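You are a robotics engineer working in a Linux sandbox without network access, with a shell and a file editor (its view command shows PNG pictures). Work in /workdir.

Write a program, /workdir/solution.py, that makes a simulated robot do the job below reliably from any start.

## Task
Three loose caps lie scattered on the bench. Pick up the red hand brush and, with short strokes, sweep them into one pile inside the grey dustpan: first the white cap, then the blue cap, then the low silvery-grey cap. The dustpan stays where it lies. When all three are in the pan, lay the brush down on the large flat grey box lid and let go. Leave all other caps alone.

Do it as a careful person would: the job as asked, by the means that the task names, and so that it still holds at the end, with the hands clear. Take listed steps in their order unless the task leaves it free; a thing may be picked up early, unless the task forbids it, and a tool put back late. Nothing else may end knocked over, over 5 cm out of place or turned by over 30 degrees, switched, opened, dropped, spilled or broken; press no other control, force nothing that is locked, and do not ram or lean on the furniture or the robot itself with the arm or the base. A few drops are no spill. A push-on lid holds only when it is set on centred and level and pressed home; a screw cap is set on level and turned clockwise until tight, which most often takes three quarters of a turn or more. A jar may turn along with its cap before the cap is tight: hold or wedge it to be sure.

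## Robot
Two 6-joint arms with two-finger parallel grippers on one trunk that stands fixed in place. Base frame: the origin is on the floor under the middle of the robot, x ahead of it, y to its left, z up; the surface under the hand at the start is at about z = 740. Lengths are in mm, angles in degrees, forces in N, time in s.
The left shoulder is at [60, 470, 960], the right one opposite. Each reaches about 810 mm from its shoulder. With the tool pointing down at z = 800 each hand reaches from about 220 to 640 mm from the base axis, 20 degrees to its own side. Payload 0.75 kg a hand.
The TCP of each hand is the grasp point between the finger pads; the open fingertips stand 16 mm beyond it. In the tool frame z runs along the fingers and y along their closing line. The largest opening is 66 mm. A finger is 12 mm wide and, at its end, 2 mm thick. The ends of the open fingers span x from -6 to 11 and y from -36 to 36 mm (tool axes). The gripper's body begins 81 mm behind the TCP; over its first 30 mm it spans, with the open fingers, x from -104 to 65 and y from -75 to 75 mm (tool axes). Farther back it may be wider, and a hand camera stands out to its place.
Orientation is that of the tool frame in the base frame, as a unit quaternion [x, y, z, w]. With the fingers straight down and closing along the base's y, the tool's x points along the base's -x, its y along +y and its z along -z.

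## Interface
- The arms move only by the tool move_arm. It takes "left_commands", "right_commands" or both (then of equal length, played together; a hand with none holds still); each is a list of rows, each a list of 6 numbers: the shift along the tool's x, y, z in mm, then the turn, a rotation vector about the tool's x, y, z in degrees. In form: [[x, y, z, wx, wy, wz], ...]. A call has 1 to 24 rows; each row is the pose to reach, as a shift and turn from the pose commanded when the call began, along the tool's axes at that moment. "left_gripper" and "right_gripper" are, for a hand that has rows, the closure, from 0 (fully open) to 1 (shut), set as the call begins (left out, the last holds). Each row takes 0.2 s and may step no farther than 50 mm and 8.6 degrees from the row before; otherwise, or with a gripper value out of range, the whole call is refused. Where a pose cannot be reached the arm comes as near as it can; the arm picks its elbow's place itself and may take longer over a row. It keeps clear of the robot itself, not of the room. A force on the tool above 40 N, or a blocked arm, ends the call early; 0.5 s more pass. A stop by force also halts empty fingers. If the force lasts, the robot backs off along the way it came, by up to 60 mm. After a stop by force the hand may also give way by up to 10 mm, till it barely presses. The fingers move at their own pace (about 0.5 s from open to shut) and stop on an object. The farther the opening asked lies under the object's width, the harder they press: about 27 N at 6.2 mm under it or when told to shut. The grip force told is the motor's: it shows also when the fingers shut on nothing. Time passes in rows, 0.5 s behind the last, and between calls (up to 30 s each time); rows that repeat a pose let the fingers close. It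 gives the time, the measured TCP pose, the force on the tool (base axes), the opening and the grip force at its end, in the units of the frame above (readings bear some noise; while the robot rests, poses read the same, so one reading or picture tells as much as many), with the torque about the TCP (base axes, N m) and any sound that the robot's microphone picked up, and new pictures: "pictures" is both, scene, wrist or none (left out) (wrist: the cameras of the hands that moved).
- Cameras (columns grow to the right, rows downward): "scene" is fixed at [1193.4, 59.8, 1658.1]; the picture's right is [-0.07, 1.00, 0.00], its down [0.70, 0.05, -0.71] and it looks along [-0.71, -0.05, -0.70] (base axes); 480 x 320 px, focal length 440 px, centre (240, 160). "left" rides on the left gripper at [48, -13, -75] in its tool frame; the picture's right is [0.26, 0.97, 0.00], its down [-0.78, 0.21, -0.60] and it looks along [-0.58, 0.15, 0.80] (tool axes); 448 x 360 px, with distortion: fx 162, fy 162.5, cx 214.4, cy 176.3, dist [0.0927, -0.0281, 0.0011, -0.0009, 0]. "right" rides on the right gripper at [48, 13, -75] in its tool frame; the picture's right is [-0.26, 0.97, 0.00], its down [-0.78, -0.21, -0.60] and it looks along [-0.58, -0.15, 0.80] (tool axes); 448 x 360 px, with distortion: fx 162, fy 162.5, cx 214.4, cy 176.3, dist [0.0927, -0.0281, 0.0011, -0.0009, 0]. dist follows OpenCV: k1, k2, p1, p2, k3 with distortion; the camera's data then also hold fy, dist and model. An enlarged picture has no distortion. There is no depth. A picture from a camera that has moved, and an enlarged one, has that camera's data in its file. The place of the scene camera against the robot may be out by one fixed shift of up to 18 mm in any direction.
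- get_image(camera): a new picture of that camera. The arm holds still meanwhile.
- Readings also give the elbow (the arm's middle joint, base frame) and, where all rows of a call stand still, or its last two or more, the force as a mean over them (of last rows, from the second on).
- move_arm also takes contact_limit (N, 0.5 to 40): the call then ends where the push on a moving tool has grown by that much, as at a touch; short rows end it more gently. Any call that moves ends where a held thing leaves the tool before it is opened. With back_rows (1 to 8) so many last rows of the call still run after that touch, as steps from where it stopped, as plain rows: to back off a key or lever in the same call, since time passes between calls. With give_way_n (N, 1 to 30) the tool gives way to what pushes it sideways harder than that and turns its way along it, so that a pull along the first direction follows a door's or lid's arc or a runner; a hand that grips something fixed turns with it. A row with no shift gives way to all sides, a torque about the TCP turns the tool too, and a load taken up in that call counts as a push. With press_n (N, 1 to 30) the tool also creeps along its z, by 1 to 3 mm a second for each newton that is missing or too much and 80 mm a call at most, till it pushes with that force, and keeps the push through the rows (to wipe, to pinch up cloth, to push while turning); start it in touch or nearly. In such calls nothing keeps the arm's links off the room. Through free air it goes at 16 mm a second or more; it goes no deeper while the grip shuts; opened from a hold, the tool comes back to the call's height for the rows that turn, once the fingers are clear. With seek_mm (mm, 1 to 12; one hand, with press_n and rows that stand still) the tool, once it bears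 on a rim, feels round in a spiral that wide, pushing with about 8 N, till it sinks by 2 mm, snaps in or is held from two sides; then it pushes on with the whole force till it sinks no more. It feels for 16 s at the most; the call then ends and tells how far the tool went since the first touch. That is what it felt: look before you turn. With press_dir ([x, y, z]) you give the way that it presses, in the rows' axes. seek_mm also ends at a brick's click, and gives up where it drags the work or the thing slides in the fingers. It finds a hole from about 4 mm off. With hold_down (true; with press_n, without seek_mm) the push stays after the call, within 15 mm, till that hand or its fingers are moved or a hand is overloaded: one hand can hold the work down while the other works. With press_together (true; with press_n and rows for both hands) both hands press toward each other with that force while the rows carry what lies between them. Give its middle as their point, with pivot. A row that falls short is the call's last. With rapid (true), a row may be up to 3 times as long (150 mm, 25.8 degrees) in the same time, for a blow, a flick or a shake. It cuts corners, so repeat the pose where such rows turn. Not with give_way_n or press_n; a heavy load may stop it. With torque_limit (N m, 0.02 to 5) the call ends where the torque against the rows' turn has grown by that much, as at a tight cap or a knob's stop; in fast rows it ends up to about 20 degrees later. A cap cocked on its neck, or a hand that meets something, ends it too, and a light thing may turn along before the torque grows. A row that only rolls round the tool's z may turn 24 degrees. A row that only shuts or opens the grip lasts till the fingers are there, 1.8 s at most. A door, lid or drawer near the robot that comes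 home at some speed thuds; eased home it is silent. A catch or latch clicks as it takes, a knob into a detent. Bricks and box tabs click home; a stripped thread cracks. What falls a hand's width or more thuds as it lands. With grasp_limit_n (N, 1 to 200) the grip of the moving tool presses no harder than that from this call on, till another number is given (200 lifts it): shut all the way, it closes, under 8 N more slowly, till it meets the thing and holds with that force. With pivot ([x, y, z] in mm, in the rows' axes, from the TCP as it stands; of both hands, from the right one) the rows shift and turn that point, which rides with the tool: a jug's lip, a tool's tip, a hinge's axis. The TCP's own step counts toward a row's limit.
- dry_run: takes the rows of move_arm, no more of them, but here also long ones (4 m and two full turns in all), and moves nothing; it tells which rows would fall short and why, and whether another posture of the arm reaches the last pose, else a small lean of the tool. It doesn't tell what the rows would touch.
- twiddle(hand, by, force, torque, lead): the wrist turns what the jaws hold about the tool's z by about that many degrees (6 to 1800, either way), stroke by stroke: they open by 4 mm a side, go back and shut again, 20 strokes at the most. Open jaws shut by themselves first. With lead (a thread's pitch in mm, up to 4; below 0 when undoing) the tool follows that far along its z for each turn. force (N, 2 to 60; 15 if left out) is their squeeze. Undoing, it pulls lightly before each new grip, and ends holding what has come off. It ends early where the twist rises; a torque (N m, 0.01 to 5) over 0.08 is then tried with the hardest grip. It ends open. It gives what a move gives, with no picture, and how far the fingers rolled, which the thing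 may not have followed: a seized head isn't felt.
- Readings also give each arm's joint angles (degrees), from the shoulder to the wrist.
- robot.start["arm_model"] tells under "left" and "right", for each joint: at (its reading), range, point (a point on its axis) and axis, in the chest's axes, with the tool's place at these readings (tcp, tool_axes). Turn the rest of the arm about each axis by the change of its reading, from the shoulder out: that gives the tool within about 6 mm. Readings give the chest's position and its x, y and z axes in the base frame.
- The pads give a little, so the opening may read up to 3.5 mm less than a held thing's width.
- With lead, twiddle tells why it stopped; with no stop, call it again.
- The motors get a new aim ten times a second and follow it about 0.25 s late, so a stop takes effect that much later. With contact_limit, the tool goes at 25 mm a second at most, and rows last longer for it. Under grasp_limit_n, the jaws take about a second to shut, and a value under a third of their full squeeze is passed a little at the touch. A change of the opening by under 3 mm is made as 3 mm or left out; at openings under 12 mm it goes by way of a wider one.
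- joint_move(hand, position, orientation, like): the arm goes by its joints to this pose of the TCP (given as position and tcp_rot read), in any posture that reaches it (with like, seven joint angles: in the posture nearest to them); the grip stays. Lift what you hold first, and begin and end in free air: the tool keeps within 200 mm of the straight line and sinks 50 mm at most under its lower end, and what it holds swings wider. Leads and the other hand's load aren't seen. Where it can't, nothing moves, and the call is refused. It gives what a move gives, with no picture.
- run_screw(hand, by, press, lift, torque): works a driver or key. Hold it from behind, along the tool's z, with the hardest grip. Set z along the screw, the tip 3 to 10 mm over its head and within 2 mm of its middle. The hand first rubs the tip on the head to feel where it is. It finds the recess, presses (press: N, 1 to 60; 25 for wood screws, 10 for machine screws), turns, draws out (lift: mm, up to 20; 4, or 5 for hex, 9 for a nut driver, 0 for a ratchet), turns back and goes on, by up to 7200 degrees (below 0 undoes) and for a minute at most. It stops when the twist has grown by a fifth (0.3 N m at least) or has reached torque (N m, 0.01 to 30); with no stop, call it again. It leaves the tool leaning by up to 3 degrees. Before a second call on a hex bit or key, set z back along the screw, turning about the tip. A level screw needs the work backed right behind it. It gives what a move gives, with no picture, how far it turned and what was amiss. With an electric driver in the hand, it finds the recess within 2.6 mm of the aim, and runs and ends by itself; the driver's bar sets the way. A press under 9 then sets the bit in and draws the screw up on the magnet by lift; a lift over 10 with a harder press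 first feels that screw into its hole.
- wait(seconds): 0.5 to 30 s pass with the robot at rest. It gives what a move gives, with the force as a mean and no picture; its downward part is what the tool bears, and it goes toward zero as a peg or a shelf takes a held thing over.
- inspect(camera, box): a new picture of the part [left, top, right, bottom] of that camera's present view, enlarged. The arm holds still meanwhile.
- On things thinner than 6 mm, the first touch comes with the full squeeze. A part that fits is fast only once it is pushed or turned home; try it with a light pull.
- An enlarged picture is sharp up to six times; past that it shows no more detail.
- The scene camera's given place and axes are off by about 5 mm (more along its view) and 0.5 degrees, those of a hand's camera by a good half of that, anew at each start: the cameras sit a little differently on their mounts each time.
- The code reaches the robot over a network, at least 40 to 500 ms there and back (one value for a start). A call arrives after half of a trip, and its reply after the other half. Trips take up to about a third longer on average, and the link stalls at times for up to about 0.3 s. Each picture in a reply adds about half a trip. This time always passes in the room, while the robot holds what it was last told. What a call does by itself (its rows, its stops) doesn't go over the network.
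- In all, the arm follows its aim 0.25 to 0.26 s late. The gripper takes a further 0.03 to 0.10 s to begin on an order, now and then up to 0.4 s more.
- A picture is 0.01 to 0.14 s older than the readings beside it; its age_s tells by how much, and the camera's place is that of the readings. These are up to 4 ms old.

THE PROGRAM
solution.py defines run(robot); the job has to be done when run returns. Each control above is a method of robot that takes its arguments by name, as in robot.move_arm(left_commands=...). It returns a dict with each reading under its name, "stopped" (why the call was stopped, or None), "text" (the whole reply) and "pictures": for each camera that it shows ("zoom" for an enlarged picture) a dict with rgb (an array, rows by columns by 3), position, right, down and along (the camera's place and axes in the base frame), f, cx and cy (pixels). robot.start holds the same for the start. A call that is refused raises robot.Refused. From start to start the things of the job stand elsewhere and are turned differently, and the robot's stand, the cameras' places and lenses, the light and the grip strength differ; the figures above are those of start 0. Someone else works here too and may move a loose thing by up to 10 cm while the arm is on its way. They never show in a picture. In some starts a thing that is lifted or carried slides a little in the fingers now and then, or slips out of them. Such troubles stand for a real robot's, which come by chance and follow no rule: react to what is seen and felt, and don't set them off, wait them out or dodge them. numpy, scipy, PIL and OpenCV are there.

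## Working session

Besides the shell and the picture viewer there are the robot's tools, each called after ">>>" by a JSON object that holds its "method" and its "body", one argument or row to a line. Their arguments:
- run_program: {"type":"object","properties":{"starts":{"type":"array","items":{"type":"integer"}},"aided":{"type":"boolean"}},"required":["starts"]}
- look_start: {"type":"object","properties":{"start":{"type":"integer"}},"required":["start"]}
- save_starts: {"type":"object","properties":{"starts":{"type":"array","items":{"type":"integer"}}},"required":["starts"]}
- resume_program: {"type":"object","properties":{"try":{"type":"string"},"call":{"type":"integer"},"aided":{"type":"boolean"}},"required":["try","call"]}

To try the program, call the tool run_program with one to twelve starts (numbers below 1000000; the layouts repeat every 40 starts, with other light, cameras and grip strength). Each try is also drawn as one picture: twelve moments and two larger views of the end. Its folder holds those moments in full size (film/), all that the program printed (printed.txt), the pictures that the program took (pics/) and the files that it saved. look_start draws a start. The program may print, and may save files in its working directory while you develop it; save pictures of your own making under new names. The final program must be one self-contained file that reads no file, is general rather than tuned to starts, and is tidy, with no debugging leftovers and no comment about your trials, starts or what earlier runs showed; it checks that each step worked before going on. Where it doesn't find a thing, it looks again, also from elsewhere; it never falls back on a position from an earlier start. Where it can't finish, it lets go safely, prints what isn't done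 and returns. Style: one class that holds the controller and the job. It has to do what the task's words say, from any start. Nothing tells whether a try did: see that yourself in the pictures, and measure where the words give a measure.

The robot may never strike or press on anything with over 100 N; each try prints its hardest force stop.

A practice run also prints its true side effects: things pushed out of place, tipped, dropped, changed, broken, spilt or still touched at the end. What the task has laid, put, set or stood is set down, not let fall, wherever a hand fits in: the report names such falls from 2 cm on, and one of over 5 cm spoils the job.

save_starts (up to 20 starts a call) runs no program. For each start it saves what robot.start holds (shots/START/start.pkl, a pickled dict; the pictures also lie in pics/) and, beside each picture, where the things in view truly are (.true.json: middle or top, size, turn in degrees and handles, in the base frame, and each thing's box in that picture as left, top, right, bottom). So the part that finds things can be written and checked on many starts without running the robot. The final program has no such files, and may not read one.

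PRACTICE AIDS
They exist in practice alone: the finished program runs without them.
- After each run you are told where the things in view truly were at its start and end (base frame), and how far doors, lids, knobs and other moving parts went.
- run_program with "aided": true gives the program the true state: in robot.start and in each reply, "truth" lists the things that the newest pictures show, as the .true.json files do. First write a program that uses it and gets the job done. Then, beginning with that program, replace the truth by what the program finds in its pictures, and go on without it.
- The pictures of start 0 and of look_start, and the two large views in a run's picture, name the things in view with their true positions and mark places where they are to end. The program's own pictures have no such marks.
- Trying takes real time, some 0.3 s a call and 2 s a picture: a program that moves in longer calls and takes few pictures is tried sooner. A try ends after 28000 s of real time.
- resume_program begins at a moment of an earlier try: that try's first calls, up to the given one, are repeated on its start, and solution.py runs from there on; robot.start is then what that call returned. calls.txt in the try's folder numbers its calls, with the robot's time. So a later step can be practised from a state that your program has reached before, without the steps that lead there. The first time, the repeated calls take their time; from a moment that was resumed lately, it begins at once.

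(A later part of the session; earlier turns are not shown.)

```bash
cd /workdir && cat src/c_see.py src/d_look.py
```

```text
    # ---------------------------------------------------------------- the map

    def known(self, name):
        return name in self.found

    def pose_of(self, name):
        return place(self.state[SLOT[name]])

    def spot_of(self, name):
        return self.state[SLOT[name]][:3].copy()

    def reset(self, name, value, spread):
        """Set an entry of the state anew, independent of all that was learnt."""
        slot = SLOT[name]
        self.state[slot] = value
        self.cov[slot, :], self.cov[:, slot] = 0, 0
        self.cov[slot, slot] = np.diag(np.square(spread))

    def loosen(self, name, spread):
        self.cov[SLOT[name], SLOT[name]] += np.diag(np.square(spread))

    def guess(self, name, value):
        """Put a thing on the map at a rough place."""
        height, tilt = (3, 1.5 * DEG) if name == "brush" else (0.5, 0)
        if name == "brush" and value[5]:
            height, tilt = 10, 4 * DEG
        self.reset(name, value, [60, 60, height, 0 if name in CAPS else 0.3, tilt, 0])

    def view_of(self, hand):
        """The newest picture of a hand's camera, prepared for measuring."""
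        picture = self.reply["pictures"][hand]
        colour = np.log(cv2.GaussianBlur(picture["rgb"].astype(np.float32), (0, 0), 0.7) + 15)
        red = np.clip((colour[..., 0] - colour[..., 1:].max(-1) - 0.1) / 0.6, 0, 1)
        joints = inverse(hand, self.reading(hand))
        camera = frame(picture["position"], np.column_stack([picture[k] for k in ("right", "down", "along")]))
        lens = Record(focal=np.array([picture["f"], picture.get("fy", picture["f"])]),
                      centre=np.array([picture["cx"], picture["cy"]]) - 0.5, dist=picture.get("dist", np.zeros(5)),
                      mount=np.linalg.inv(forward(hand, joints)) @ camera,
                      free={held: free_mask(hand, held, red.shape, picture["cx"]) for held in (False, True)})
        self.lens[hand] = lens
        return Record(hand=hand, lens=lens, joints=joints + FLEX * gravity(hand, joints), colour=colour, red=red,
                      grey=colour.mean(-1), free=lens.free[self.holder == hand])

    @staticmethod
    def camera(view, state):
        """Where the camera truly was, by this state."""
        joints = view.joints + state[SLOT[view.hand]] + state[SLOT["wobble"]]
        return forward(view.hand, joints) @ view.lens.mount @ place(state[SLOT[view.hand + " camera"]])

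    def plan_view(self, view, image, points):
        """A picture's values at a grid of points, and where they are in free view."""
        pixels = project(view.lens, self.camera(view, self.state), points)
        return sample(image, pixels), sample(view.free, pixels)

    def solve(self, view, name, points, pixels, normals, sigma, start):
        """Fit the state so that a thing's points lie on these pixels, along the normals.

        Returns the state, its covariance, the misses in pixels and how surprising the fit is.
        """
        def misses(state):
            seen = project(view.lens, self.camera(view, state), apply(place(state[SLOT[name]]), points))
            return ((seen - pixels) * normals).sum(-1)

        active = [i for key in (view.hand, view.hand + " camera", "wobble", name)
                  for i in range(SLOT[key].start, SLOT[key].stop) if self.cov[i, i] > 0]
        state, slope = start, np.zeros((len(points), len(start)))
        for step in range(6):
            miss = misses(state)
            if step % 3 == 0:
                for i in active:
                    slope[:, i] = (misses(state + 1e-4 * (np.arange(len(state)) == i)) - miss) / 1e-4
            noise = sigma ** 2 * (1 + (miss / (3.0 if step < 2 else 1.0)) ** 2 * (name not in CAPS))
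            spread = slope @ self.cov @ slope.T
            total = spread + np.diag(noise)
            pull = np.linalg.solve(total, slope @ (state - self.state) - miss)
            state = self.state + self.cov @ slope.T @ pull
        shared = slope @ self.cov
        return state, self.cov - shared.T @ np.linalg.solve(total, shared), misses(state), pull @ spread @ pull

    def accept(self, name, state, cov):
        self.state, self.cov = state, (cov + cov.T) / 2
        self.reset("wobble", 0, WOBBLE_SPREAD)
        self.found.add(name)

    # ---------------------------------------------------------------- things with straight edges

    def match(self, view, name, value, span, turns, most):
        """The best places of a thing's outline within span of value, as states with their scores."""
        step, pose = 4.0, place(value)
        eye = self.camera(view, self.state)[:3, 3]
        near = len(turns) < 30
        outlines = []
        for turn in turns:
            pose = place(value + [0, 0, 0, turn, 0, 0])
            points, _, dark = edge_samples(name, local(pose, eye if near else value[:3] + [0, 0, 600]))
            if name == "pan" and not near:
                points, dark = points[points[:, 0] <= PAN_LIP], dark[points[:, 0] <= PAN_LIP]
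            outlines.append((apply(pose, points), dark @ pose[:3, :3].T))
        level = outlines[0][0][:, 2].mean()
        if near:
            outlines = [(eye + (p - eye) * (level - eye[2]) / (p[:, 2:] - eye[2]), d) for p, d in outlines]
        every = np.concatenate([p[:, :2] for p, _ in outlines])
        low, count = every.min(0) - span, (2 * np.asarray(span) / step).astype(int) + 1
        image, free = self.plan_view(view, view.red if name == "brush" else view.grey,
                                     grid(low, every.max(0) + span + 3 * step, step, level))
        gx, gy = np.gradient(cv2.GaussianBlur(image, (0, 0), 1.0))
        scale = free / (np.hypot(gx, gy) + (0.008 if name == "lid" else 0.025))
        gx, gy, toll = gx * scale, gy * scale, np.float32(0.3) * free
        scores = np.zeros((len(turns), *count), np.float32)
        for score, (points, dark) in zip(scores, outlines):
            fields = {}
            for (i, j), (dx, dy) in zip(np.rint((points[:, :2] - span - low) / step).astype(int), dark[:, :2].tolist()):
                if (dx, dy) not in fields:
                    fields[dx, dy] = -(gx * dx + gy * dy) / max(np.hypot(dx, dy), 0.1) - toll
                score += fields[dx, dy][i:i + count[0], j:j + count[1]]
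        shifts = (np.moveaxis(np.indices(count), 0, -1) * step - span)
        if near:
            scores -= 1.5 * np.log1p((norm(shifts) / 10) ** 2 + (np.array(turns)[:, None, None] / (4 * DEG)) ** 2)
        best = scores.max(0)
        return [(value + [*shifts[i, j], 0, turns[scores[:, i, j].argmax()], 0, 0], best[i, j])
                for i, j in peaks(best, -np.inf, 5, most)]

    def snap(self, view, name, state, span):
        """For each visible edge point of a thing, the nearby edge in the picture."""
        camera, pose = self.camera(view, state), place(state[SLOT[name]])
        points, along, dark = edge_samples(name, local(pose, camera[:3, 3]))
        pixels, ahead, aside = (project(view.lens, camera, apply(pose, points + by)) for by in (0, along, dark))
        normals = (ahead - pixels)[:, ::-1] * [1, -1] / np.maximum(norm(ahead - pixels), 1e-9)[:, None]
        normals *= np.sign(((aside - pixels) * normals).sum(-1))[:, None]
        offsets = np.arange(-span - 1, span + 1.1, 0.25)
        profile = sample(view.red if name == "brush" else view.grey,
                         pixels[:, None] + offsets[:, None] * normals[:, None])
        drop, offsets = profile[:, :-8] - profile[:, 8:], offsets[4:-4]
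        best = (drop * np.exp(-0.5 * (offsets / span) ** 2)).argmax(1)
        visible = (sample(view.free, pixels[None])[0] > 0) & (norm(apply(pose, points) - camera[:3, 3]) < 800)
        least = {"brush": 0.2, "lid": 0.025}.get(name, 0.07)
        good = visible & (drop[np.arange(len(best)), best] > least) & (abs(offsets[best]) < span)
        return points[good], (pixels + offsets[best, None] * normals)[good], normals[good], visible.sum()

    def fit(self, view, name, value):
        """Pull a thing's outline from value onto the picture's edges; the map stays as it is."""
        state = self.state.copy()
        state[SLOT[name]] = value
        for span in (5, 3, 2):
            points, pixels, normals, visible = self.snap(view, name, state, span)
            if len(points) < 10:
                return Record(score=-np.inf, sure=False, visible=visible)
            state, cov, miss, surprise = self.solve(view, name, points, pixels, normals, 1.5, state)
        hits = int((abs(miss) < 1).sum())
        return Record(state=state, cov=cov, surprise=surprise, visible=visible, score=hits - 0.7 * (visible - hits),
                      sure=hits >= max(14, 0.55 * visible))

    def try_anew(self, view, name, value):
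        """Like fit, but as if the thing had never been seen."""
        kept = self.state.copy(), self.cov.copy()
        self.guess(name, value)
        result = self.fit(view, name, value)
        self.state, self.cov = kept
        return result

    def track(self, view, name):
        """Update a known thing from a view: True if seen, False if missing, None if out of view."""
        value = self.state[SLOT[name]].copy()
        expected = self.snap(view, name, self.state, 2)[3]
        if expected < 14:
            return None
        span, turns = (40, 2) if name == "bench" else (110, 7)
        (value, _), = self.match(view, name, value, (span, span), np.arange(-turns, turns + 1) * 3 * DEG, 1)
        result = self.fit(view, name, value)
        if name != "bench" and (not result.sure or result.surprise > 25):
            result = self.try_anew(view, name, value)
            result.sure &= result.score > 18
        if not result.sure or result.surprise > 25:
            return False if expected > 25 else None
        self.accept(name, result.state, result.cov)
        return True

    def search(self, views, name, middle, span, turns, rests=((0, BENCH),)):
        """Look for a thing anywhere in a region of these views and put it on the map."""
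        rough = [(score, view, value) for view in views for roll, z in rests
                 for value, score in self.match(view, name, np.array([*middle, z, 0, 0, roll]), span, turns, 2)]
        results = []
        for _, view, value in sorted(rough, key=lambda found: -found[0])[:4 * len(rests)]:
            starts = [value]
            if name == "pan":
                starts.append(value + [*(PAN_LIP * way(value[3])), np.pi, 0, 0])
            for start in starts:
                (start, _), = self.match(view, name, start, (24, 24), np.arange(-2, 3) * 2 * DEG, 1)
                results.append((self.try_anew(view, name, start), view))
        best, first = max(results, key=lambda found: found[0].score)
        if not best.sure or best.score < 15:
            return False
        self.accept(name, best.state, best.cov)
        for view in views:
            if view is not first:
                self.track(view, name)
        return True

    # ---------------------------------------------------------------- caps

    def rings(self, view, low, high):
        """What looks like a cap in a region: its rim's middle, and how blue and how white it is."""
        def response(z):
            return ring_response(*self.plan_view(view, view.colour, grid(low, high, 2.0, z)), 2.0)

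        foot = response(BENCH + 2)
        scores = {height: 0.6 * response(BENCH + height + 1) + 0.4 * foot for height in set(CAPS.values())}
        circle = np.array([way(a) for a in np.arange(0, 360, 15) * DEG])
        camera, found = self.camera(view, self.state), []
        eye = camera[:3, 3]
        for i, j in peaks(np.maximum(*scores.values()), 0.42, 18, 6):
            around = np.s_[max(i - 4, 0):i + 5, max(j - 4, 0):j + 5]
            rims, fits = {}, {}
            for height, score in scores.items():
                fits[height] = score[around].max()
                weight = np.maximum(score[around] - 0.8 * fits[height], 1e-9)
                cells = grid(low, high, 2.0, BENCH + height + 1)[around]
                rims[height] = (cells * weight[..., None]).sum((0, 1)) / weight.sum()
            rim = rims[max(fits, key=fits.get)]
            colour, free = self.plan_view(view, view.colour, rim + np.array([12, 20, 25, 55])[:, None, None] * circle)
            if free[2].mean() < 0.8 or norm(rim - eye) > 700 or self.edge_room(rim) < 0:
                continue
            around = np.percentile(colour[3], 65, axis=0)
            tint = np.median(colour[:2], (0, 1)) - around
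            if tint[2] - tint[0] > -0.2:
                pixels = {height: project(view.lens, camera, rims[height]) for height in rims}
                found.append(Record(view=view, spot=rim, rims=rims, pixels=pixels, score=max(fits.values()),
                                    blue=tint[2] - tint[0], light=np.percentile(colour[:3].mean(-1), 20) - around.mean()))
        return found

    def see_cap(self, name, ring):
        """Update a cap from a ring that was taken for it."""
        view, height = ring.view, CAPS[name] + 1
        rim = ring.rims[CAPS[name]]
        value = np.array([*rim[:2], BENCH, 0, 0, 0])
        if not self.known(name) or norm(rim[:2] - self.spot_of(name)[:2]) > 9:
            self.guess(name, value)
        start = self.state.copy()
        start[SLOT[name]] = value
        pixel = ring.pixels[CAPS[name]]
        state, cov, _, _ = self.solve(view, name, np.array([(0, 0, height)] * 2), pixel, np.eye(2), 1.2, start)
        self.accept(name, state, cov)

    def track_caps(self, view, middle, span):
        """Update the caps that a view shows round a place, and give their names."""
        rings = self.rings(view, middle[:2] - span, middle[:2] + span)

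        def merit(name, ring):
            if ring is None:
                return 0.0
            if (ring.blue > 0.35) != (name == "blue"):
                return -np.inf
            spread = 8 + min(12, np.sqrt(self.cov[SLOT[name], SLOT[name]][0, 0]))
            looks = {"white": 8 * min(0, ring.light - 0.05), "grey": -4 * max(0, ring.light - 0.1), "blue": 2}[name]
            return 16 * (ring.score - 0.36) + looks - np.log1p((norm((ring.spot - self.spot_of(name))[:2]) / spread) ** 2)

        best = max(permutations(rings + [None] * len(CAPS), len(CAPS)), key=lambda pick: sum(map(merit, CAPS, pick)))
        seen = [(name, ring) for name, ring in zip(CAPS, best) if ring]
        for name, ring in seen:
            self.see_cap(name, ring)
        return [name for name, _ in seen]

    def search_caps(self, views):
        """Find the caps anywhere in these views and tell them apart by their colour."""
        groups = []
        rings = [ring for view in views for ring in self.rings(view, np.array([150, -350]), np.array([820, 560]))]
        for ring in sorted(rings, key=lambda ring: -ring.score):
            near = [group for group in groups if norm((group[0].spot - ring.spot)[:2]) < 32]
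            if near:
                near[0].append(ring)
            elif ring.score > 0.52:
                groups.append([ring])
        groups.sort(key=lambda group: -sum(ring.score - 0.4 for ring in group))
        blue = [group for group in groups if group[0].blue > 0.35]
        pale = [group for group in groups if group[0].blue <= 0.35][:2]
        pale.sort(key=lambda group: -min(ring.light for ring in group))
        if not blue or len(pale) < 2:
            return False
        white, grey = (min(ring.light for ring in group) for group in pale)
        if white < grey + 0.08:
            return False
        for name, group in zip(CAPS, (pale[0], blue[0], pale[1])):
            for ring in group:
                self.see_cap(name, ring)
        return True

    # ---------------------------------------------------------------- looking

    def search_brush(self, views, middle, span, z=BENCH):
        rests = [(roll * DEG, z + height) for roll, height in RESTS.items()]
        return self.search(views, "brush", middle, span, np.arange(0, 360, 4) * DEG, rests)

    def survey(self):
        """Find everything, from more and more places till all is found."""
        rounds = [
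            [((380, 330, 1120), 0, 12, (340, -300, 1120), 0, -5), ((500, 330, 1090), 0, 25, (440, -330, 1100), 0, 15),
             ((470, 110, 1040), 0, 20, (380, -380, 1080), 70, 5), ((340, 170, 1090), 0, -5, (380, -330, 1080), -40, 0),
             ((400, 260, 1060), -75, 12, (330, -540, 1100), -20, 0)],
            [((420, 420, 1090), 60, 10, (400, -200, 1050), 40, 10), ((380, 150, 1050), -30, 5, (330, -420, 1150), 0, 0),
             ((560, 300, 1050), -60, 20, (520, -380, 1050), 50, 20), ((330, 450, 1150), 0, 0, (420, -540, 1100), 0, 20)]]
        views = []
        for stations in rounds:
            for station in stations:
                targets = {hand: tool(at, heading * DEG, tilt * DEG)
                           for hand, (at, heading, tilt) in zip(SIDE, (station[:3], station[3:]))}
                self.move({hand: self.flight(hand, target) for hand, target in targets.items()}, pictures=True)
                views += [self.view_of(hand) for hand in SIDE]
            left, right = views[0::2], views[1::2]
            if not self.known("pan"):
                self.search(left[-5:], "pan", (520, 300), (300, 320), np.arange(0, 360, 4) * DEG)
            if not self.known("bench"):
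                self.search(left, "bench", (210, 500), (80, 220), np.arange(-3, 4) * 2 * DEG)
            if not self.known("lid"):
                self.search(right, "lid", (560, -300), (220, 300), np.arange(0, 180, 3) * DEG)
                for view, name in product(views, ("lid", "bench")):
                    if self.known(name) and (view.hand == "left") == (name == "lid"):
                        self.track(view, name)
            if not self.known("brush"):
                self.search_brush(right, (360, -280), (240, 340))
            if self.known("bench") and not self.known("white"):
                self.search_caps(views)
            missing = [name for name in (*EDGES, *CAPS) if not self.known(name)]
            if not missing:
                return
        raise RuntimeError("not found: " + ", ".join(missing))

    def viewpoint(self, hand, wanted, welcome, tried):
        """A pose from which the hand's camera sees the wanted points, and if it can the welcome ones."""
        holding, lens, land = self.holder == hand, self.lens[hand], self.terrain(CAPS)
        if holding:
            tilts, heights, aims = (40, 26), (0, 60), ((-0.62, -0.66), (-0.85, -0.58), (-0.5, -0.5), (-0.9, -0.8))
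        else:
            tilts, heights, aims = (0, 18, 36), (110, 190), ((0.1, -0.55), (0.5, -0.5), (-0.2, -0.7), (0.05, -0.3))
        points, middle = np.vstack([wanted, welcome]), wanted.mean(0)
        now, options = inverse(hand, self.pose(hand)), []
        for heading, tilt, height in product(np.arange(0, 360, 15) * DEG, tilts, heights):
            upright = tool(shoulder(hand) * [1, 1, 0] + [250, 0, 0], heading, tilt * DEG)
            upright = raised(upright, self.aloft(hand, upright)[2, 3] + height)
            for x, y in aims:
                camera = upright @ lens.mount
                ray = camera[:3, :3] @ [x * SIDE[hand], y, 1]
                pose = shifted(upright, middle - camera[:3, 3] - ray * (middle[2] - camera[2, 3]) / ray[2])
                if not reachable(hand, pose) or (holding and norm(apply(pose, local(self.grip, (142, 0, 57)))
                                                                  - shoulder(hand)) > 850):
                    continue
                camera = pose @ lens.mount
                eye = camera[:3, 3]
                seen = sample(lens.free[holding], project(lens, camera, points)[None])[0] > 0
                sight = points + (eye - points) * (np.linspace(3, 50, 30)[:, None, None] / (eye[2] - points[:, 2:]))
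                seen &= (land.height[cells_at(sight)] < sight[..., 2] - BENCH).all(0)
                score = 10 * seen[:len(wanted)].mean() + 2.5 * seen[len(wanted):].sum() / max(len(welcome), 1)
                score -= 0.8 * abs(inverse(hand, pose) - now).max() + norm(eye - middle) / 250
                options.append((score - sum(4 * np.exp(-(norm(eye - other) / 110) ** 2) for other in tried), pose))
        return max(options, key=lambda option: option[0])[1] if options else None

    def look(self, hand, wanted, welcome=np.zeros((0, 3)), tried=None):
        """Take a picture of some points, and update the pan, the lid and the bench from it."""
        pose = self.viewpoint(hand, wanted, welcome, tried or [])
        if pose is None:
            return None
        self.fly(hand, pose, pictures=True)
        view = self.view_of(hand)
        if tried is not None:
            tried.append((pose @ view.lens.mount)[:3, 3])
        self.loosen(hand, WOBBLE_SPREAD / 2)
        self.loosen("pan", [1.5, 1.5, 0, 0.3 * DEG, 0, 0])
        view.seen = {name: self.track(view, name) for name in ("pan", "bench", "lid")}
        self.pan_age = {True: 0, None: self.pan_age + 1, False: np.inf}[view.seen["pan"]]
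        if self.holder == hand == "left":
            self.slide = (self.tip_row - self.brush_tip(view)) / 2
        return view

    @staticmethod
    def brush_tip(view):
        """The last row in which the held brush shows between the fingers; it falls as the brush slides."""
        middle = int(view.lens.centre[0])
        rows = (view.red[150:260, middle - 40:middle + 40] > 0.5).sum(1) >= 3
        return 150.0 + np.argmin(np.append(rows, False))

    def lip_points(self):
        return apply(self.pose_of("pan"), list(product((0, PAN_LIP), np.linspace(-118, 118, 7), [8])))

    def find_pan(self, hand):
        views, tried = [], []
        for _ in range(4):
            view = self.look(hand, self.lip_points(), tried=tried)
            if view is None:
                break
            views.append(view)
            if view.seen["pan"]:
                return
        if not views or not self.search(views, "pan", self.spot_of("pan")[:2], (160, 160), np.arange(0, 360, 4) * DEG):
            raise RuntimeError("the dustpan isn't to be seen")
        self.pan_age = 0

    def find_cap(self, name):
        """Look at a cap: where it should be, then round that place, then all over the bench."""
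        last, tried = self.spot_of(name), []
        spots = [last, last] + [last + 100 * way(a * DEG) for a in range(0, 360, 72)]
        spots += sorted(grid((270, -150), (760, 560), 160, BENCH).reshape(-1, 3), key=lambda spot: norm(spot - last))
        ring = np.array([r * way(a * DEG) + [0, 0, z] for r, z in ((29, 10), (48, 26)) for a in range(0, 360, 45)])
        for spot in spots:
            near = norm(spot - self.spot_of("pan")) < 260
            view = self.look("left", spot + ring, self.lip_points()[:None if near else 0], tried)
            if view is not None and name in self.track_caps(view, spot, 170):
                return
        raise RuntimeError(f"the {name} cap isn't to be seen")

    def brush_points(self):
        return apply(self.pose_of("brush"), list(product(np.linspace(-160, 160, 9), (-30, 30), [HANDLE_HEIGHT])))

    def find_brush(self):
        """Look at the brush with the nearer hand, and find out how it lies."""
        last, tried = self.spot_of("brush"), []
        for shift in [np.zeros(3)] * 2 + [170 * way(a * DEG) for a in range(0, 360, 60)]:
            hand = "left" if (last + shift)[1] > -30 else "right"
            view = self.look(hand, self.brush_points() + shift, tried=tried)
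            if view is not None and self.search_brush([view], (last + shift)[:2], (170, 170)):
                return
        self.found.discard("brush")
        self.survey()

    def check_brush(self, hand):
        """Whether the hand sees the brush from close by where the map has it; the map is refined."""
        before = self.state[SLOT["brush"]].copy()
        self.loosen("brush", [4, 4, 1, 1 * DEG, 0, 0])
        view = self.look(hand, self.brush_points())
        return bool(view is not None and self.track(view, "brush") and norm(self.spot_of("brush") - before[:3]) < 25)
```

```bash
cd /workdir && cat src/e_plan.py src/f_job.py && cat dev/dbg.py
```

```text
    # ---------------------------------------------------------------- planning

    def terrain(self, without=()):
        """The heights of the things on the bench, cell by cell, and the room round them at each level."""
        height = np.zeros(CELLS, np.uint8)

        def paint(image, pose, x0, x1, y0, y1, value):
            corners = apply(pose, [(x0, y0, 0), (x1, y0, 0), (x1, y1, 0), (x0, y1, 0)])[:, :2]
            cv2.fillConvexPoly(image, np.rint((corners - CORNER)[:, ::-1] / CELL * 16).astype(np.int32), value, shift=4)

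        pan, caps = self.pose_of("pan"), np.zeros(CELLS, np.uint8)
        paint(height, self.pose_of("lid"), -LID_HALF[0], LID_HALF[0], -LID_HALF[1], LID_HALF[1], int(LID_HEIGHT))
        for depth, side in product(range(0, 170, 7), (1, -1)):
            paint(height, pan, depth, PAN_DEPTH, 119.5 * side, 121.5 * side, int(8 + 0.27 * depth))
        paint(height, pan, PAN_DEPTH - 3, PAN_DEPTH, -PAN_HALF, PAN_HALF, 51)
        paint(height, pan, PAN_DEPTH, PAN_LENGTH, -12, 12, 64)
        for name in CAPS.keys() - set(without):
            middle = np.rint((self.spot_of(name)[:2] - CORNER)[::-1] / CELL).astype(int).tolist()
            for image in [height] + [caps] * (name in self.swept):
                cv2.circle(image, middle, int(CAP_RADIUS / CELL), 26 if image is height else 1, -1)

        def room(blocked):
            return CELL * (np.minimum(cv2.distanceTransform(np.uint8(~blocked), cv2.DIST_L2, 5).ravel(), 400) - 0.5)

        floor = np.zeros(CELLS, np.uint8)
        paint(floor, pan, 0, PAN_DEPTH, -PAN_HALF, PAN_HALF, 1)
        return Record(height=height.ravel(), room=np.array([room(height > level) for level in LEVELS]),
                      outside=room((height > 0) | (floor > 0)), inside=room((height > 0) & (caps == 0)))

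    def edge_room(self, points):
        """How far points lie within the bench's edges."""
        at = local(self.pose_of("bench"), points)
        return np.minimum(np.minimum(at[..., 0], BENCH_DEPTH - at[..., 0]), -at[..., 1])

    def brush_room(self, land, spots, direction, height):
        """For each hold and each place of the cap: how much room the brush has; negative out of reach."""
        grip, cells = handle_grip(), cells_at(spots)
        body = body_points(grip, 22)
        x, y = spots[:, :2].T.astype(np.float32)
        far = self.spot_of("bench")[0] + BENCH_DEPTH + 20
        rooms = []
        for hold in HOLDS:
            brush = brush_at_cap(direction, hold, height)
            points, pose = apply(brush, body[:, :3]), brush @ grip
            levels, high = level_at(points[:, 2]), points[:, 2] > BENCH + 25
            room = np.minimum(x + np.float32((points[:, 0] - body[:, 3])[high].min() - PLATFORM_X),
                              np.float32(far - points[:, 0].max()) - x)
            for level, offset, radius in zip(levels.tolist(), cell_offsets(points).tolist(), body[:, 3].tolist()):
                if level < len(LEVELS) - 1:
                    np.minimum(room, land.room[level].take(cells + offset, mode="clip") - radius, out=room)
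            (wx, wy, wz), (zx, zy, zz) = wrist("left", pose).tolist(), pose[:3, 2].tolist()
            radius = np.maximum(np.hypot(x + wx, y + wy), 1)
            ex, ey = (x + wx) / radius, (y + wy) / radius
            slant = np.minimum(np.hypot(radius, wz) / 604, 1)
            droop = np.arccos(slant) - np.arctan2(wz, radius)
            bend = -(ex * zx + ey * zy) * np.sin(droop) - zz * np.cos(droop)
            room = np.minimum(room, 2 * np.minimum(float(np.sqrt(REACH ** 2 - wz ** 2)) - radius,
                                                   x + float(platform_gap(pose[:3, 3] - 55 * pose[:3, 2]))))
            easy = (bend > 0.22) & (radius > LEAST_RADIUS + 5) & (ex * float(brush[0, 0]) + ey * float(brush[1, 0]) > -0.85)
            rooms.append(np.where(easy, room, -1))
        return np.array(rooms)

    def cap_room(self, land, spots, turn):
        """How much room a cap has at these places when it moves at this angle to the way into the pan."""
        deep = local(self.pose_of("pan"), spots)[..., 0] > PAN_LIP + 20
        room = np.where(deep | (abs(turn) < 50 * DEG), land.inside[cells_at(spots)], land.outside[cells_at(spots)])
        room = np.minimum(room - CAP_RADIUS, self.edge_room(spots) - 8)
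        for name in self.swept:
            room = np.where(norm(spots - self.spot_of(name)) < 2 * CAP_RADIUS - 14, -1, room)
        return room

    @staticmethod
    def price(brush_room, cap_room, start, end, turn):
        """The price of strokes from start to end (in the pan's frame), for each hold."""
        _, along, pitch, roll = HOLDS.T[..., None]
        length = norm(end - start)
        mouth = (abs(end[:, 1]) < PAN_HALF) & (end[:, 0] < PAN_DEPTH) & (abs(turn) < 50 * DEG)
        mounts = mouth & (start[:, 0] < OVER_LIP) & (end[:, 0] > -38)
        mounting = np.where(end[:, 0] < -12, np.inf, 1 + (start[:, 0] < -55) + 6 * turn ** 2)
        awkward = 0.9 * roll ** 2 + 0.15 * (along < 50) + 0.35 * (along > 100) + 1.2 * (pitch - 3 * DEG)
        return (np.float32(awkward) + crowding(brush_room) + np.float32(14 * roll ** 2 + 1.5 * (along < 50)) * mounts
                + np.float32(1 + length / 200 + 0.4 * (length / 140) ** 2 + crowding(cap_room) + np.where(mounts, mounting, 0)))

    def pile_price(self, spots):
        """The price of leaving the next cap at these places: low where it adds well to the pile."""
        depth, side, _ = np.moveaxis(local(self.pose_of("pan"), spots), -1, 0)
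        inside = (depth > PAN_LIP + CAP_RADIUS) & (depth < PAN_DEPTH - CAP_RADIUS) & (abs(side) < PAN_HALF - CAP_RADIUS)
        if not self.swept:
            return np.where(inside, (depth - 145) ** 2 / 350 + side ** 2 / 700, np.inf)
        apart = np.array([np.maximum(0, norm(spots - self.spot_of(name)) - 2 * CAP_RADIUS) for name in self.swept])
        price = apart.min(0) ** 2 / 90 + apart.max(0) ** 2 / 300 + np.maximum(0, 90 - depth) ** 2 / 120
        if len(self.swept) == 1:
            price += np.maximum(0, 125 - depth) ** 2 / 900
        return np.where(inside, price, np.inf)

    def chart(self, name, land):
        """The price of the cheapest way to the pile from every place, on a 10 mm grid in the pan's frame."""
        pan = self.pose_of("pan")
        nodes = grid((-950, -950), (951, 951), 10, 0)
        world = apply(pan, nodes) * [1, 1, 0] + [0, 0, BENCH]
        used = (self.cap_room(land, world, 0) > 0) & (world[..., 1] > -300) & (norm(world - shoulder("left")) < 960)
        rows, columns = np.nonzero(used)
        number = np.full(used.shape, len(rows))
        number[used] = np.arange(len(rows))
        nodes, spots, costs, targets = nodes[used], world[used], [], []
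        steps = [(a, b) for a, b in product(range(-4, 5), repeat=2) if sorted((abs(a), abs(b))) in
                 ([0, 1], [1, 4], [1, 2], [1, 1])]
        for a, b in steps:
            turn, step = np.arctan2(b, a), 10 * np.array([a, b, 0])
            direction = self.state[SLOT["pan"]][3] + turn
            brush = np.pad(self.brush_room(land, spots, direction, CAPS[name]), ((0, 0), (0, 1)))
            cap = np.append(self.cap_room(land, spots, turn), 0)
            run = np.minimum(brush[:, :-1], self.brush_room(land, spots - RUN_UP * way(direction), direction, CAPS[name]))
            path = np.inf
            for count in range(1, int((LONGEST + 5) / norm(step)) + 1):
                target = number[np.clip(rows + count * a, 0, 190), np.clip(columns + count * b, 0, 190)]
                run, path = np.minimum(run, brush[:, target]), np.minimum(path, cap[target])
                if count * norm(step) > 19:
                    costs.append(self.price(run, path, nodes, nodes + count * step, turn).min(0))
                    targets.append(target)
        costs, targets = np.array(costs), np.array(targets)
        values = np.full(used.shape, 1e3, np.float32)
        values[used] = np.minimum(self.pile_price(spots), 1e3)
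        for _ in range(60):
            risky = values + 0.1 * np.minimum(cv2.dilate(values, np.ones((3, 3))) - values, 20)
            better = np.minimum(values[used], (costs + np.append(risky[used], np.inf)[targets]).min(0))
            if (values[used] - better).max() < 1e-3:
                break
            values[used] = better
        return Record(name=name, values=risky, pan=pan, things=self.landmarks(name))

    def landmarks(self, name):
        others = [self.spot_of(other) for other in (*CAPS, "lid") if other != name]
        return np.vstack([others, apply(self.pose_of("pan"), [(0, 120, 0), (0, -120, 0), (PAN_LENGTH, 0, 0)])])

    def next_stroke(self, name):
        """The best next stroke for a cap, or None if it is best left where it is."""
        land, cap, pan = self.terrain([name]), self.spot_of(name), self.pose_of("pan")
        if not self.route or self.route.name != name or norm(self.route.things - self.landmarks(name)).max() > 10:
            self.route = self.chart(name, land)
        lengths = np.arange(0, LONGEST + 1, 5)
        start, options = np.repeat(local(pan, cap)[None], len(lengths), 0), []
        for turn in np.arange(-23, 25) * 7.5 * DEG:
            direction = self.state[SLOT["pan"]][3] + turn
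            ends = cap + lengths[:, None] * way(direction)
            gap = (-CAP_RADIUS - start[0, 0]) / max(np.cos(turn), 0.1)
            flicks = abs(turn) < 50 * DEG and start[0, 0] < OVER_LIP and gap < LIP_GAP + 10 and abs(start[0, 1]) < PAN_HALF
            run_ups = np.array([max(RUN_UP, -FLICK_FROM - gap), RUN_UP]) if flicks else np.array([RUN_UP] * 2)
            room = self.brush_room(land, np.vstack([cap - run_ups[:, None] * way(direction), ends]), direction, CAPS[name])
            run = np.minimum.accumulate(room[:, 1:], 1)[:, 1:]
            path = self.cap_room(land, ends, turn)
            path = np.minimum.accumulate(np.where((lengths < 20) & (path > path[0] - 0.5), np.maximum(path, 12), path))
            at = local(self.route.pan, ends)[:, 1::-1] / 10 + 95
            after = np.minimum(self.value_at(at), self.pile_price(ends))
            price = self.price(run, path, start, local(pan, ends), turn) + after + 1.5 * flicks * (room[:, :1] < 8)
            price[:, lengths < 15] = np.inf
            for h, k in zip(*np.unravel_index(np.argsort(price, None)[:4], price.shape)):
                options.append(Record(price=price[h, k], direction=direction, hold=HOLDS[h], length=lengths[k], gap=gap,
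                                      run_up=run_ups[int(room[h, 0] < 8)], mounts=start[0, 0] < OVER_LIP
                                      and abs(turn) < 50 * DEG and gap < lengths[k] and self.in_pan(ends[k], OVER_LIP)))
        stay = self.pile_price(cap)
        for stroke in sorted(options, key=lambda option: option.price):
            if stroke.price >= min(stay - 0.5, 500):
                break
            if all(reachable("left", self.stroke_pose(name, stroke, at)) for at in (-stroke.run_up, stroke.length)):
                return stroke
        if np.isinf(stay):
            raise RuntimeError(f"the brush can't take the {name} cap to the pan's mouth")
        return None

    def value_at(self, at):
        """The chart's price at these grid places; a dead end next door counts as dear, not as endless."""
        corners = np.floor(at).astype(int)[:, None] + np.array(list(product((0, 1), repeat=2)))
        values = self.route.values[corners[..., 1].clip(0, 190), corners[..., 0].clip(0, 190)]
        weights = np.prod(1 - abs(at[:, None] - corners), -1)
        return (np.minimum(values, values.min(1, keepdims=True) + 25) * weights).sum(1)

    def in_pan(self, spot, least):
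        depth, side, _ = local(self.pose_of("pan"), spot)
        return bool(least < depth < PAN_DEPTH and abs(side) < PAN_HALF)

    def free_spot(self, grips, near):
        """A pose in which the brush stands clear on the bench and each hand can hold it by its grip."""
        land, options = self.terrain(), []
        spots = grid((260, -260), (700, 560), 20, BENCH).reshape(-1, 3)
        body = np.vstack([body_points(grip, 66) for grip in grips.values()])
        for heading in np.arange(0, 360, 15) * DEG:
            points = spots[:, None] + body[:, :3] @ rot_z(heading).T
            levels = level_at(points[0, :, 2])
            room = np.where(levels == 0, land.outside[cells_at(points)], land.room[levels, cells_at(points)])
            room = (np.minimum(room, points[..., 0] - PLATFORM_X) - body[:, 3]).min(1)
            room = np.minimum(room, self.edge_room(points[:, levels == 0]).min(1) - 20)
            price = 2 * crowding(room - 10) + np.maximum(0, 70 - room) / 30
            price += norm(spots - near[:3, 3]) / 250 + abs(wrap(heading - np.arctan2(near[1, 0], near[0, 0]))) / 2
            options += [(p, frame(spot, rot_z(heading))) for p, spot in zip(price, spots) if np.isfinite(p)]
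        for _, pose in sorted(options, key=lambda option: option[0]):
            if all(reachable(hand, shifted(pose @ grip, 12 * way(a * DEG))) and shoulder_load(hand, pose @ grip, grip) < MOST_LOAD
                   for hand, grip in grips.items() for a in range(0, 360, 90)):
                return pose
        return None

    # ---------------------------------------------------------------- handling the brush

    def note_fall(self):
        """The brush is no longer in the hand; the map keeps only a rough idea of where it went."""
        self.note_brush(self.pose(self.holder) @ np.linalg.inv(self.grip), BENCH)
        self.found.discard("brush")

    def note_brush(self, pose, z):
        self.guess("brush", [*pose[:2, 3], z, np.arctan2(pose[1, 0], pose[0, 0]), 0, 0])
        self.holder = None

    def take(self, hand, grip, width):
        """Pick the brush up by this grip, in which it is about this wide."""
        if self.opening(hand) < 60:
            self.set_grip(hand, 66)
        if not self.check_brush(hand):
            self.found.discard("brush")
            raise InterruptedError("the brush isn't where it was")
        brush = self.pose_of("brush")
        target = frame([*brush[:2, 3], BENCH if brush[2, 3] < BENCH + 9 else brush[2, 3]],
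                       rot_z(self.state[SLOT["brush"]][3])) @ grip
        self.found.discard("brush")
        self.fly(hand, target)
        self.move({hand: self.descent(hand, target)})
        self.set_grip(hand, 0)
        if abs(self.opening(hand) - width) > 7:
            self.set_grip(hand, 66)
            raise InterruptedError("the grip missed the brush")
        self.holder, self.grip = hand, grip
        self.move({hand: self.flight(hand, target)}, pictures=True)
        self.loosen(hand, 2 * WOBBLE_SPREAD)
        self.tip_row, self.slide = self.brush_tip(self.view_of(hand)), 0.0

    def put(self, pose):
        """Stand the brush on its bristles in this pose, and let go."""
        hand, target = self.holder, raised(pose @ self.grip, np.clip(self.slide, 0, 10) - 2)
        self.fly(hand, target)
        self.move({hand: self.descent(hand, target)}, touching=True)
        self.note_brush(pose, pose[2, 3])
        self.set_grip(hand, self.opening(hand) + 8)
        self.set_grip(hand, 66)
        self.move({hand: self.flight(hand, target)})
        self.found.add("brush")

    def head_grips(self):
        """The grips on the brush's head by which the right hand can take it now, the plainest first."""
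        options = sorted(product((0, 15, -15, 30, -30), (30, 48, 12), (0, 10, -10), (0, 180)),
                         key=lambda o: abs(o[0] - 5) / 15 + abs(o[1] - 30) / 12 + abs(o[2]) / 4 + o[3] / 900)
        grips = [tool([along, 0, 52], turn * DEG, tilt * DEG, roll * DEG) for tilt, along, roll, turn in options]
        return grips

    def get_brush(self):
        """Bring the brush into the left hand, firmly seated."""
        if self.holder == "left" and self.slide > 3:
            spot = self.free_spot({"left": self.grip}, self.pose("left") @ np.linalg.inv(self.grip))
            if spot is not None:
                self.put(spot)
        for _ in range(4):
            if self.holder == "left":
                return
            if not self.holder:
                self.stand_brush()
                if self.can_take("left", handle_grip()):
                    self.take("left", handle_grip(), 21)
                    continue
            self.pass_over("right")
        raise InterruptedError("the brush didn't come into the left hand")

    def can_take(self, hand, grip):
        brush = self.pose_of("brush")
        body = body_points(grip, 66)[-6:]
        points = apply(brush, body[:, :3])
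        room = self.terrain().room[level_at(points[:, 2]), cells_at(points)] - body[:, 3]
        return room.min() > 0 and all(reachable(hand, shifted(brush @ grip, 5 * way(a * DEG))) for a in range(0, 360, 90))

    def stand_brush(self):
        """Make sure that the brush is on the map and stands on its bristles."""
        if not self.known("brush"):
            self.find_brush()
        if self.state[SLOT["brush"]][5]:
            raise RuntimeError("the brush lies on its side or back")

    def pass_over(self, hand):
        """With this hand, stand the brush where the other hand can take it."""
        brush = self.pose(hand) @ np.linalg.inv(self.grip) if self.holder else self.pose_of("brush")
        if hand == "right":
            grips = [self.grip] if self.holder else [g for g in self.head_grips() if self.can_take(hand, g)][:6]
            pairs = [{"right": grip, "left": handle_grip()} for grip in grips]
        else:
            pairs = [{"right": grip, "left": handle_grip()} for grip in self.head_grips() if self.lid_spot(grip) is not None][:6]
        for grips in pairs:
            spot = self.free_spot(grips, brush)
            if spot is not None:
                if not self.holder:
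                    self.take(hand, grips[hand], 35 if hand == "right" else 21)
                self.put(spot)
                return
        raise RuntimeError("the hands can't pass the brush to each other")

    def lid_spot(self, grip):
        """The pose nearest the lid's middle in which the right hand can stand the brush by this grip."""
        lid, options = self.pose_of("lid"), []
        for x, y, heading in product(range(-60, 61, 15), range(-45, 46, 15), np.arange(0, 360, 15) * DEG):
            pose = frame([x, y, LID_HEIGHT], rot_z(heading))
            margin = (LID_HALF - abs(apply(pose, [(-142, 0, 0), (-25, 0, 0), (142, 0, 0)])[:, :2])).min(1)
            if margin[1:].min() > 8:
                options.append((np.hypot(x, y) + 0.6 * max(0, 20 - margin[0]), lid @ pose))
        for _, pose in sorted(options, key=lambda option: option[0]):
            if all(reachable("right", shifted(pose @ grip, 8 * way(a * DEG))) for a in range(0, 360, 90)):
                return pose
        return None

    def find_lid(self):
        views, tried = [], []
        for _ in range(3):
            corners = apply(self.pose_of("lid"), list(product(np.linspace(-159, 159, 4), (-119, 0, 119), [LID_HEIGHT + 3])))
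            views.append(self.look("right", corners, tried=tried))
            if views[-1] is not None and views[-1].seen["lid"]:
                return
        self.found.discard("lid")
        self.survey()

    def lay_brush(self):
        """One step toward having the brush on the lid; sets laid once it is seen there."""
        if self.holder == "left":
            self.pass_over("left")
        elif self.holder == "right":
            self.put(self.lid_spot(self.grip))
        else:
            if not self.known("brush") or local(self.pose_of("lid"), self.spot_of("brush"))[2] > 9:
                if self.brush_on_lid():
                    self.laid = True
                    return
            self.stand_brush()
            self.find_lid()
            middle, best = self.spot_of("lid"), None
            for rank, grip in enumerate([g for g in self.head_grips() if self.can_take("right", g)][:10]):
                spot = self.lid_spot(grip)
                price = np.inf if spot is None else 3 * rank + norm(spot[:2, 3] - middle[:2])
                if price < (best[0] if best else np.inf):
                    best = price, grip
            if best:
                self.take("right", best[1], 35)
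            else:
                self.pass_over("left")

    def brush_on_lid(self):
        self.find_brush()
        self.find_lid()
        points = local(self.pose_of("lid"), apply(self.pose_of("brush"), [(-25, 0, 57), (125, 0, 57)]))
        return bool((abs(points[:, :2]) < LID_HALF).all())

    # ---------------------------------------------------------------- sweeping

    def stroke_pose(self, name, stroke, at):
        """The tool's pose when a stroke has carried the cap this far."""
        cap = self.spot_of(name) * [1, 1, 0] + at * way(stroke.direction)
        brush = shifted(brush_at_cap(stroke.direction, stroke.hold, CAPS[name]), cap)
        floor = 3.0 * self.in_pan(apply(brush, (stroke.hold[1], 0, 0)), 10)
        return raised(brush @ handle_grip() @ frame([0, 0, 0], rot_y(SINK)), floor + np.clip(self.slide, 0, 8))

    def sweep_stroke(self, name, stroke):
        """One stroke. The lip catches a slow cap, so the cap is set before it and then flicked over."""
        flick = stroke.mounts and stroke.gap < LIP_GAP + 10
        length = stroke.length
        if stroke.mounts:
            slant = np.cos(stroke.direction - self.state[SLOT["pan"]][3])
            length = stroke.gap + FLICK_TO / slant if flick else stroke.gap - LIP_GAP
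        start = self.stroke_pose(name, stroke, -stroke.run_up)
        steps = np.linspace(-stroke.run_up, length, int(np.ceil((length + stroke.run_up) / 22)) + 1)
        push = [self.stroke_pose(name, stroke, at) for at in steps]
        back = self.stroke_pose(name, stroke, length - 10)
        expected = self.spot_of(name) + length * way(stroke.direction)
        self.fly("left", start)
        if flick:
            self.move({"left": self.descent("left", start)}, touching=True)
        self.guess(name, [*expected, 0, 0, 0])
        if flick:
            self.move({"left": push[-1:]}, touching=True, rapid=True)
        else:
            self.move({"left": self.descent("left", start) + push + [push[-1], raised(back, 4)]}, touching=True)

    def sweep_step(self, name):
        """Look at a cap and give it one stroke; it counts as swept once it is seen in the pile."""
        self.get_brush()
        self.find_cap(name)
        if self.pan_age > 5:
            self.find_pan("left")
            self.find_cap(name)
        if self.slide > 3:
            self.get_brush()
        stroke = self.next_stroke(name)
        if stroke:
            self.sweep_stroke(name, stroke)
        else:
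            self.swept.append(name)

    # ---------------------------------------------------------------- the job

    def persist(self, step, done, tries):
        """Repeat a step till done; a step that was interrupted is taken up from the state it left."""
        mishaps = 0
        for _ in range(tries):
            try:
                step()
            except InterruptedError as mishap:
                print("trying again:", mishap)
                mishaps += 1
                if mishaps > 8:
                    break
            if done():
                return
        raise RuntimeError("too many tries")

    def withdraw(self):
        """Set down the brush if a hand still has it, and take both hands away."""
        if self.holder:
            spot = self.free_spot({self.holder: self.grip}, self.pose(self.holder) @ np.linalg.inv(self.grip))
            if spot is not None:
                self.put(spot)
        for hand in SIDE:
            self.rest(hand)

    def work(self):
        try:
            self.persist(self.survey, lambda: len(self.found) >= len(EDGES) + len(CAPS), 2)
            for name in CAPS:
                self.persist(lambda: self.sweep_step(name), lambda: name in self.swept, 45)
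            self.persist(self.lay_brush, lambda: self.laid, 14)
        except (RuntimeError, self.robot.Refused) as trouble:
            undone = [f"the {name} cap isn't in the pan" for name in CAPS if name not in self.swept]
            print(f"stopping: {trouble}; not done:", ", ".join(undone + ["the brush isn't on the lid"]))
        try:
            self.withdraw()
        except (InterruptedError, self.robot.Refused) as trouble:
            print("the hands couldn't withdraw:", trouble)


def run(robot):
    Sweeper(robot).work()


# ---- debugging footer
import pickle, time, traceback
np.set_printoptions(precision=1, suppress=True, linewidth=220)
LOG = open("log.txt", "w")


def log(*a):
    print(*a, file=LOG, flush=True)


class Tape:
    def __init__(s, robot):
        s.robot, s.start, s.Refused, s.n, s.pics = robot, robot.start, robot.Refused, 0, 0
        s.file = open("tape.pkl", "wb"); pickle.dump(("start", {}, dict(robot.start)), s.file)
        s.truth = []
        s.note(robot.start)

    def note(s, r):
        if r.get("truth"): s.truth = r["truth"]

    def __getattr__(s, name):
        def call(**k):
            r = getattr(s.robot, name)(**k); s.n += 1
            pickle.dump((name, k, dict(r)), s.file); s.file.flush(); s.note(r)
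            if r.get("stopped"): log("   STOPPED", s.n, r["stopped"][:50])
            return r
        return call


def true_of(truth, name, near):
    kinds = {"white": "ribbed cap", "blue": "ribbed cap", "grey": "short-shot cap", "pan": "dustpan", "lid": "packing box lid", "brush": "hand brush"}
    c = [t for t in truth if t["name"] == kinds.get(name)]
    if not c: return None
    t = min(c, key=lambda t: norm(np.array(t.get("centre", t.get("top")))[:2] - near[:2]))
    p, a = np.array(t.get("centre", t.get("top")), float), t.get("yaw", 0) * DEG
    if name == "pan": p, a = p + 171.5 * way(a), a + np.pi
    return p, a


def err(self, name):
    v = self.state[SLOT[name]]; t = true_of(self.robot.truth, name, v)
    o = f"{name}{v[:2].round().astype(int)}"
    if name not in CAPS: o += f"/{wrap(v[3]) / DEG:.0f}"
    if name == "brush": o += f"/r{v[5] / DEG:.0f}/z{v[2] - BENCH:.0f}"
    if t is not None:
        o += f" e{(v[:2] - t[0][:2]).round().astype(int)}"
        if name not in CAPS: o += f"/{wrap((v[3] - t[1]) * (2 if name == 'lid' else 1)) / DEG / (2 if name == 'lid' else 1):.1f}"
    return o


def traced(name, after=None):
    inner = getattr(Sweeper, name)

    def outer(self, *a, **k):
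        try:
            r = inner(self, *a, **k)
        except Exception as e:
            log(f"[{self.robot.n} {self.reply['time_s']:.0f}s] {name} raised {str(e)[:40]}"); raise
        log(f"[{self.robot.n} {self.reply['time_s']:.0f}s] {name}", after(self, r, *a, **k) if after else "")
        return r
    setattr(Sweeper, name, outer)


def stroke_text(self, st, name):
    at = local(self.pose_of("pan"), self.spot_of(name))[:2]
    if st is None: return f"{name} at {at} stays"
    return (f"{name} at {at} dir {wrap(st.direction) / DEG:.0f} turn {wrap(st.direction - self.state[SLOT['pan']][3]) / DEG:.0f} L {st.length} hold {(st.hold / [1, 1, DEG, DEG]).round()}"
            f" {'MOUNT gap %.0f' % st.gap if st.mounts else ''} price {st.price:.1f}")


def cap_text(self, r, name):
    e = getattr(self, "expected", {}).pop(name, None); o = ""
    if e is not None:
        d = rot_z(-e[1]) @ (self.spot_of(name) - e[0]); o = f" OFF along {d[0]:.0f} side {d[1]:.0f}"
    return err(self, name) + " " + err(self, "pan") + f" age {self.pan_age} slide {self.slide} w {self.opening('left'):.1f}" + o


def swept_text(self, r, name, st):
    self.expected = {name: (self.spot_of(name), st.direction)}
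    return ""


traced("survey", lambda self, r: "\n   " + "\n   ".join(err(self, n) for n in (*EDGES, *CAPS)) + f"\n   offs {self.state[:12] / DEG}")
traced("take", lambda self, r, hand, *a: f"{hand} w {self.opening(hand):.1f} tip {self.tip_row}")
traced("put", lambda self, r, pose: err(self, "brush"))
traced("check_brush", lambda self, r, hand: f"{hand} {r} " + err(self, "brush"))
traced("find_brush", lambda self, r: err(self, "brush"))
traced("find_pan", lambda self, r, hand: err(self, "pan"))
traced("find_lid", lambda self, r: err(self, "lid"))
traced("find_cap", cap_text)
traced("next_stroke", stroke_text)
traced("sweep_stroke", swept_text)
traced("look", lambda self, r, hand, *a, **k: f"{hand} {r.seen if r else None}")
traced("track_caps", lambda self, r, *a: r)


_print = print
def print(*a, **k):
    _print(*([str(x)[:70] for x in a] if "file" not in k and a[0] == "trying again:" else a), **k)


def run(robot):
    t = time.time(); s = Sweeper(Tape(robot))
    try:
        s.work()
    except Exception:
        log(traceback.format_exc()); print("CRASH", traceback.format_exc().splitlines()[-3:])
    print(f"calls {s.robot.n} swept {len(s.swept)} laid {s.laid} wall {time.time() - t:.0f}")
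```

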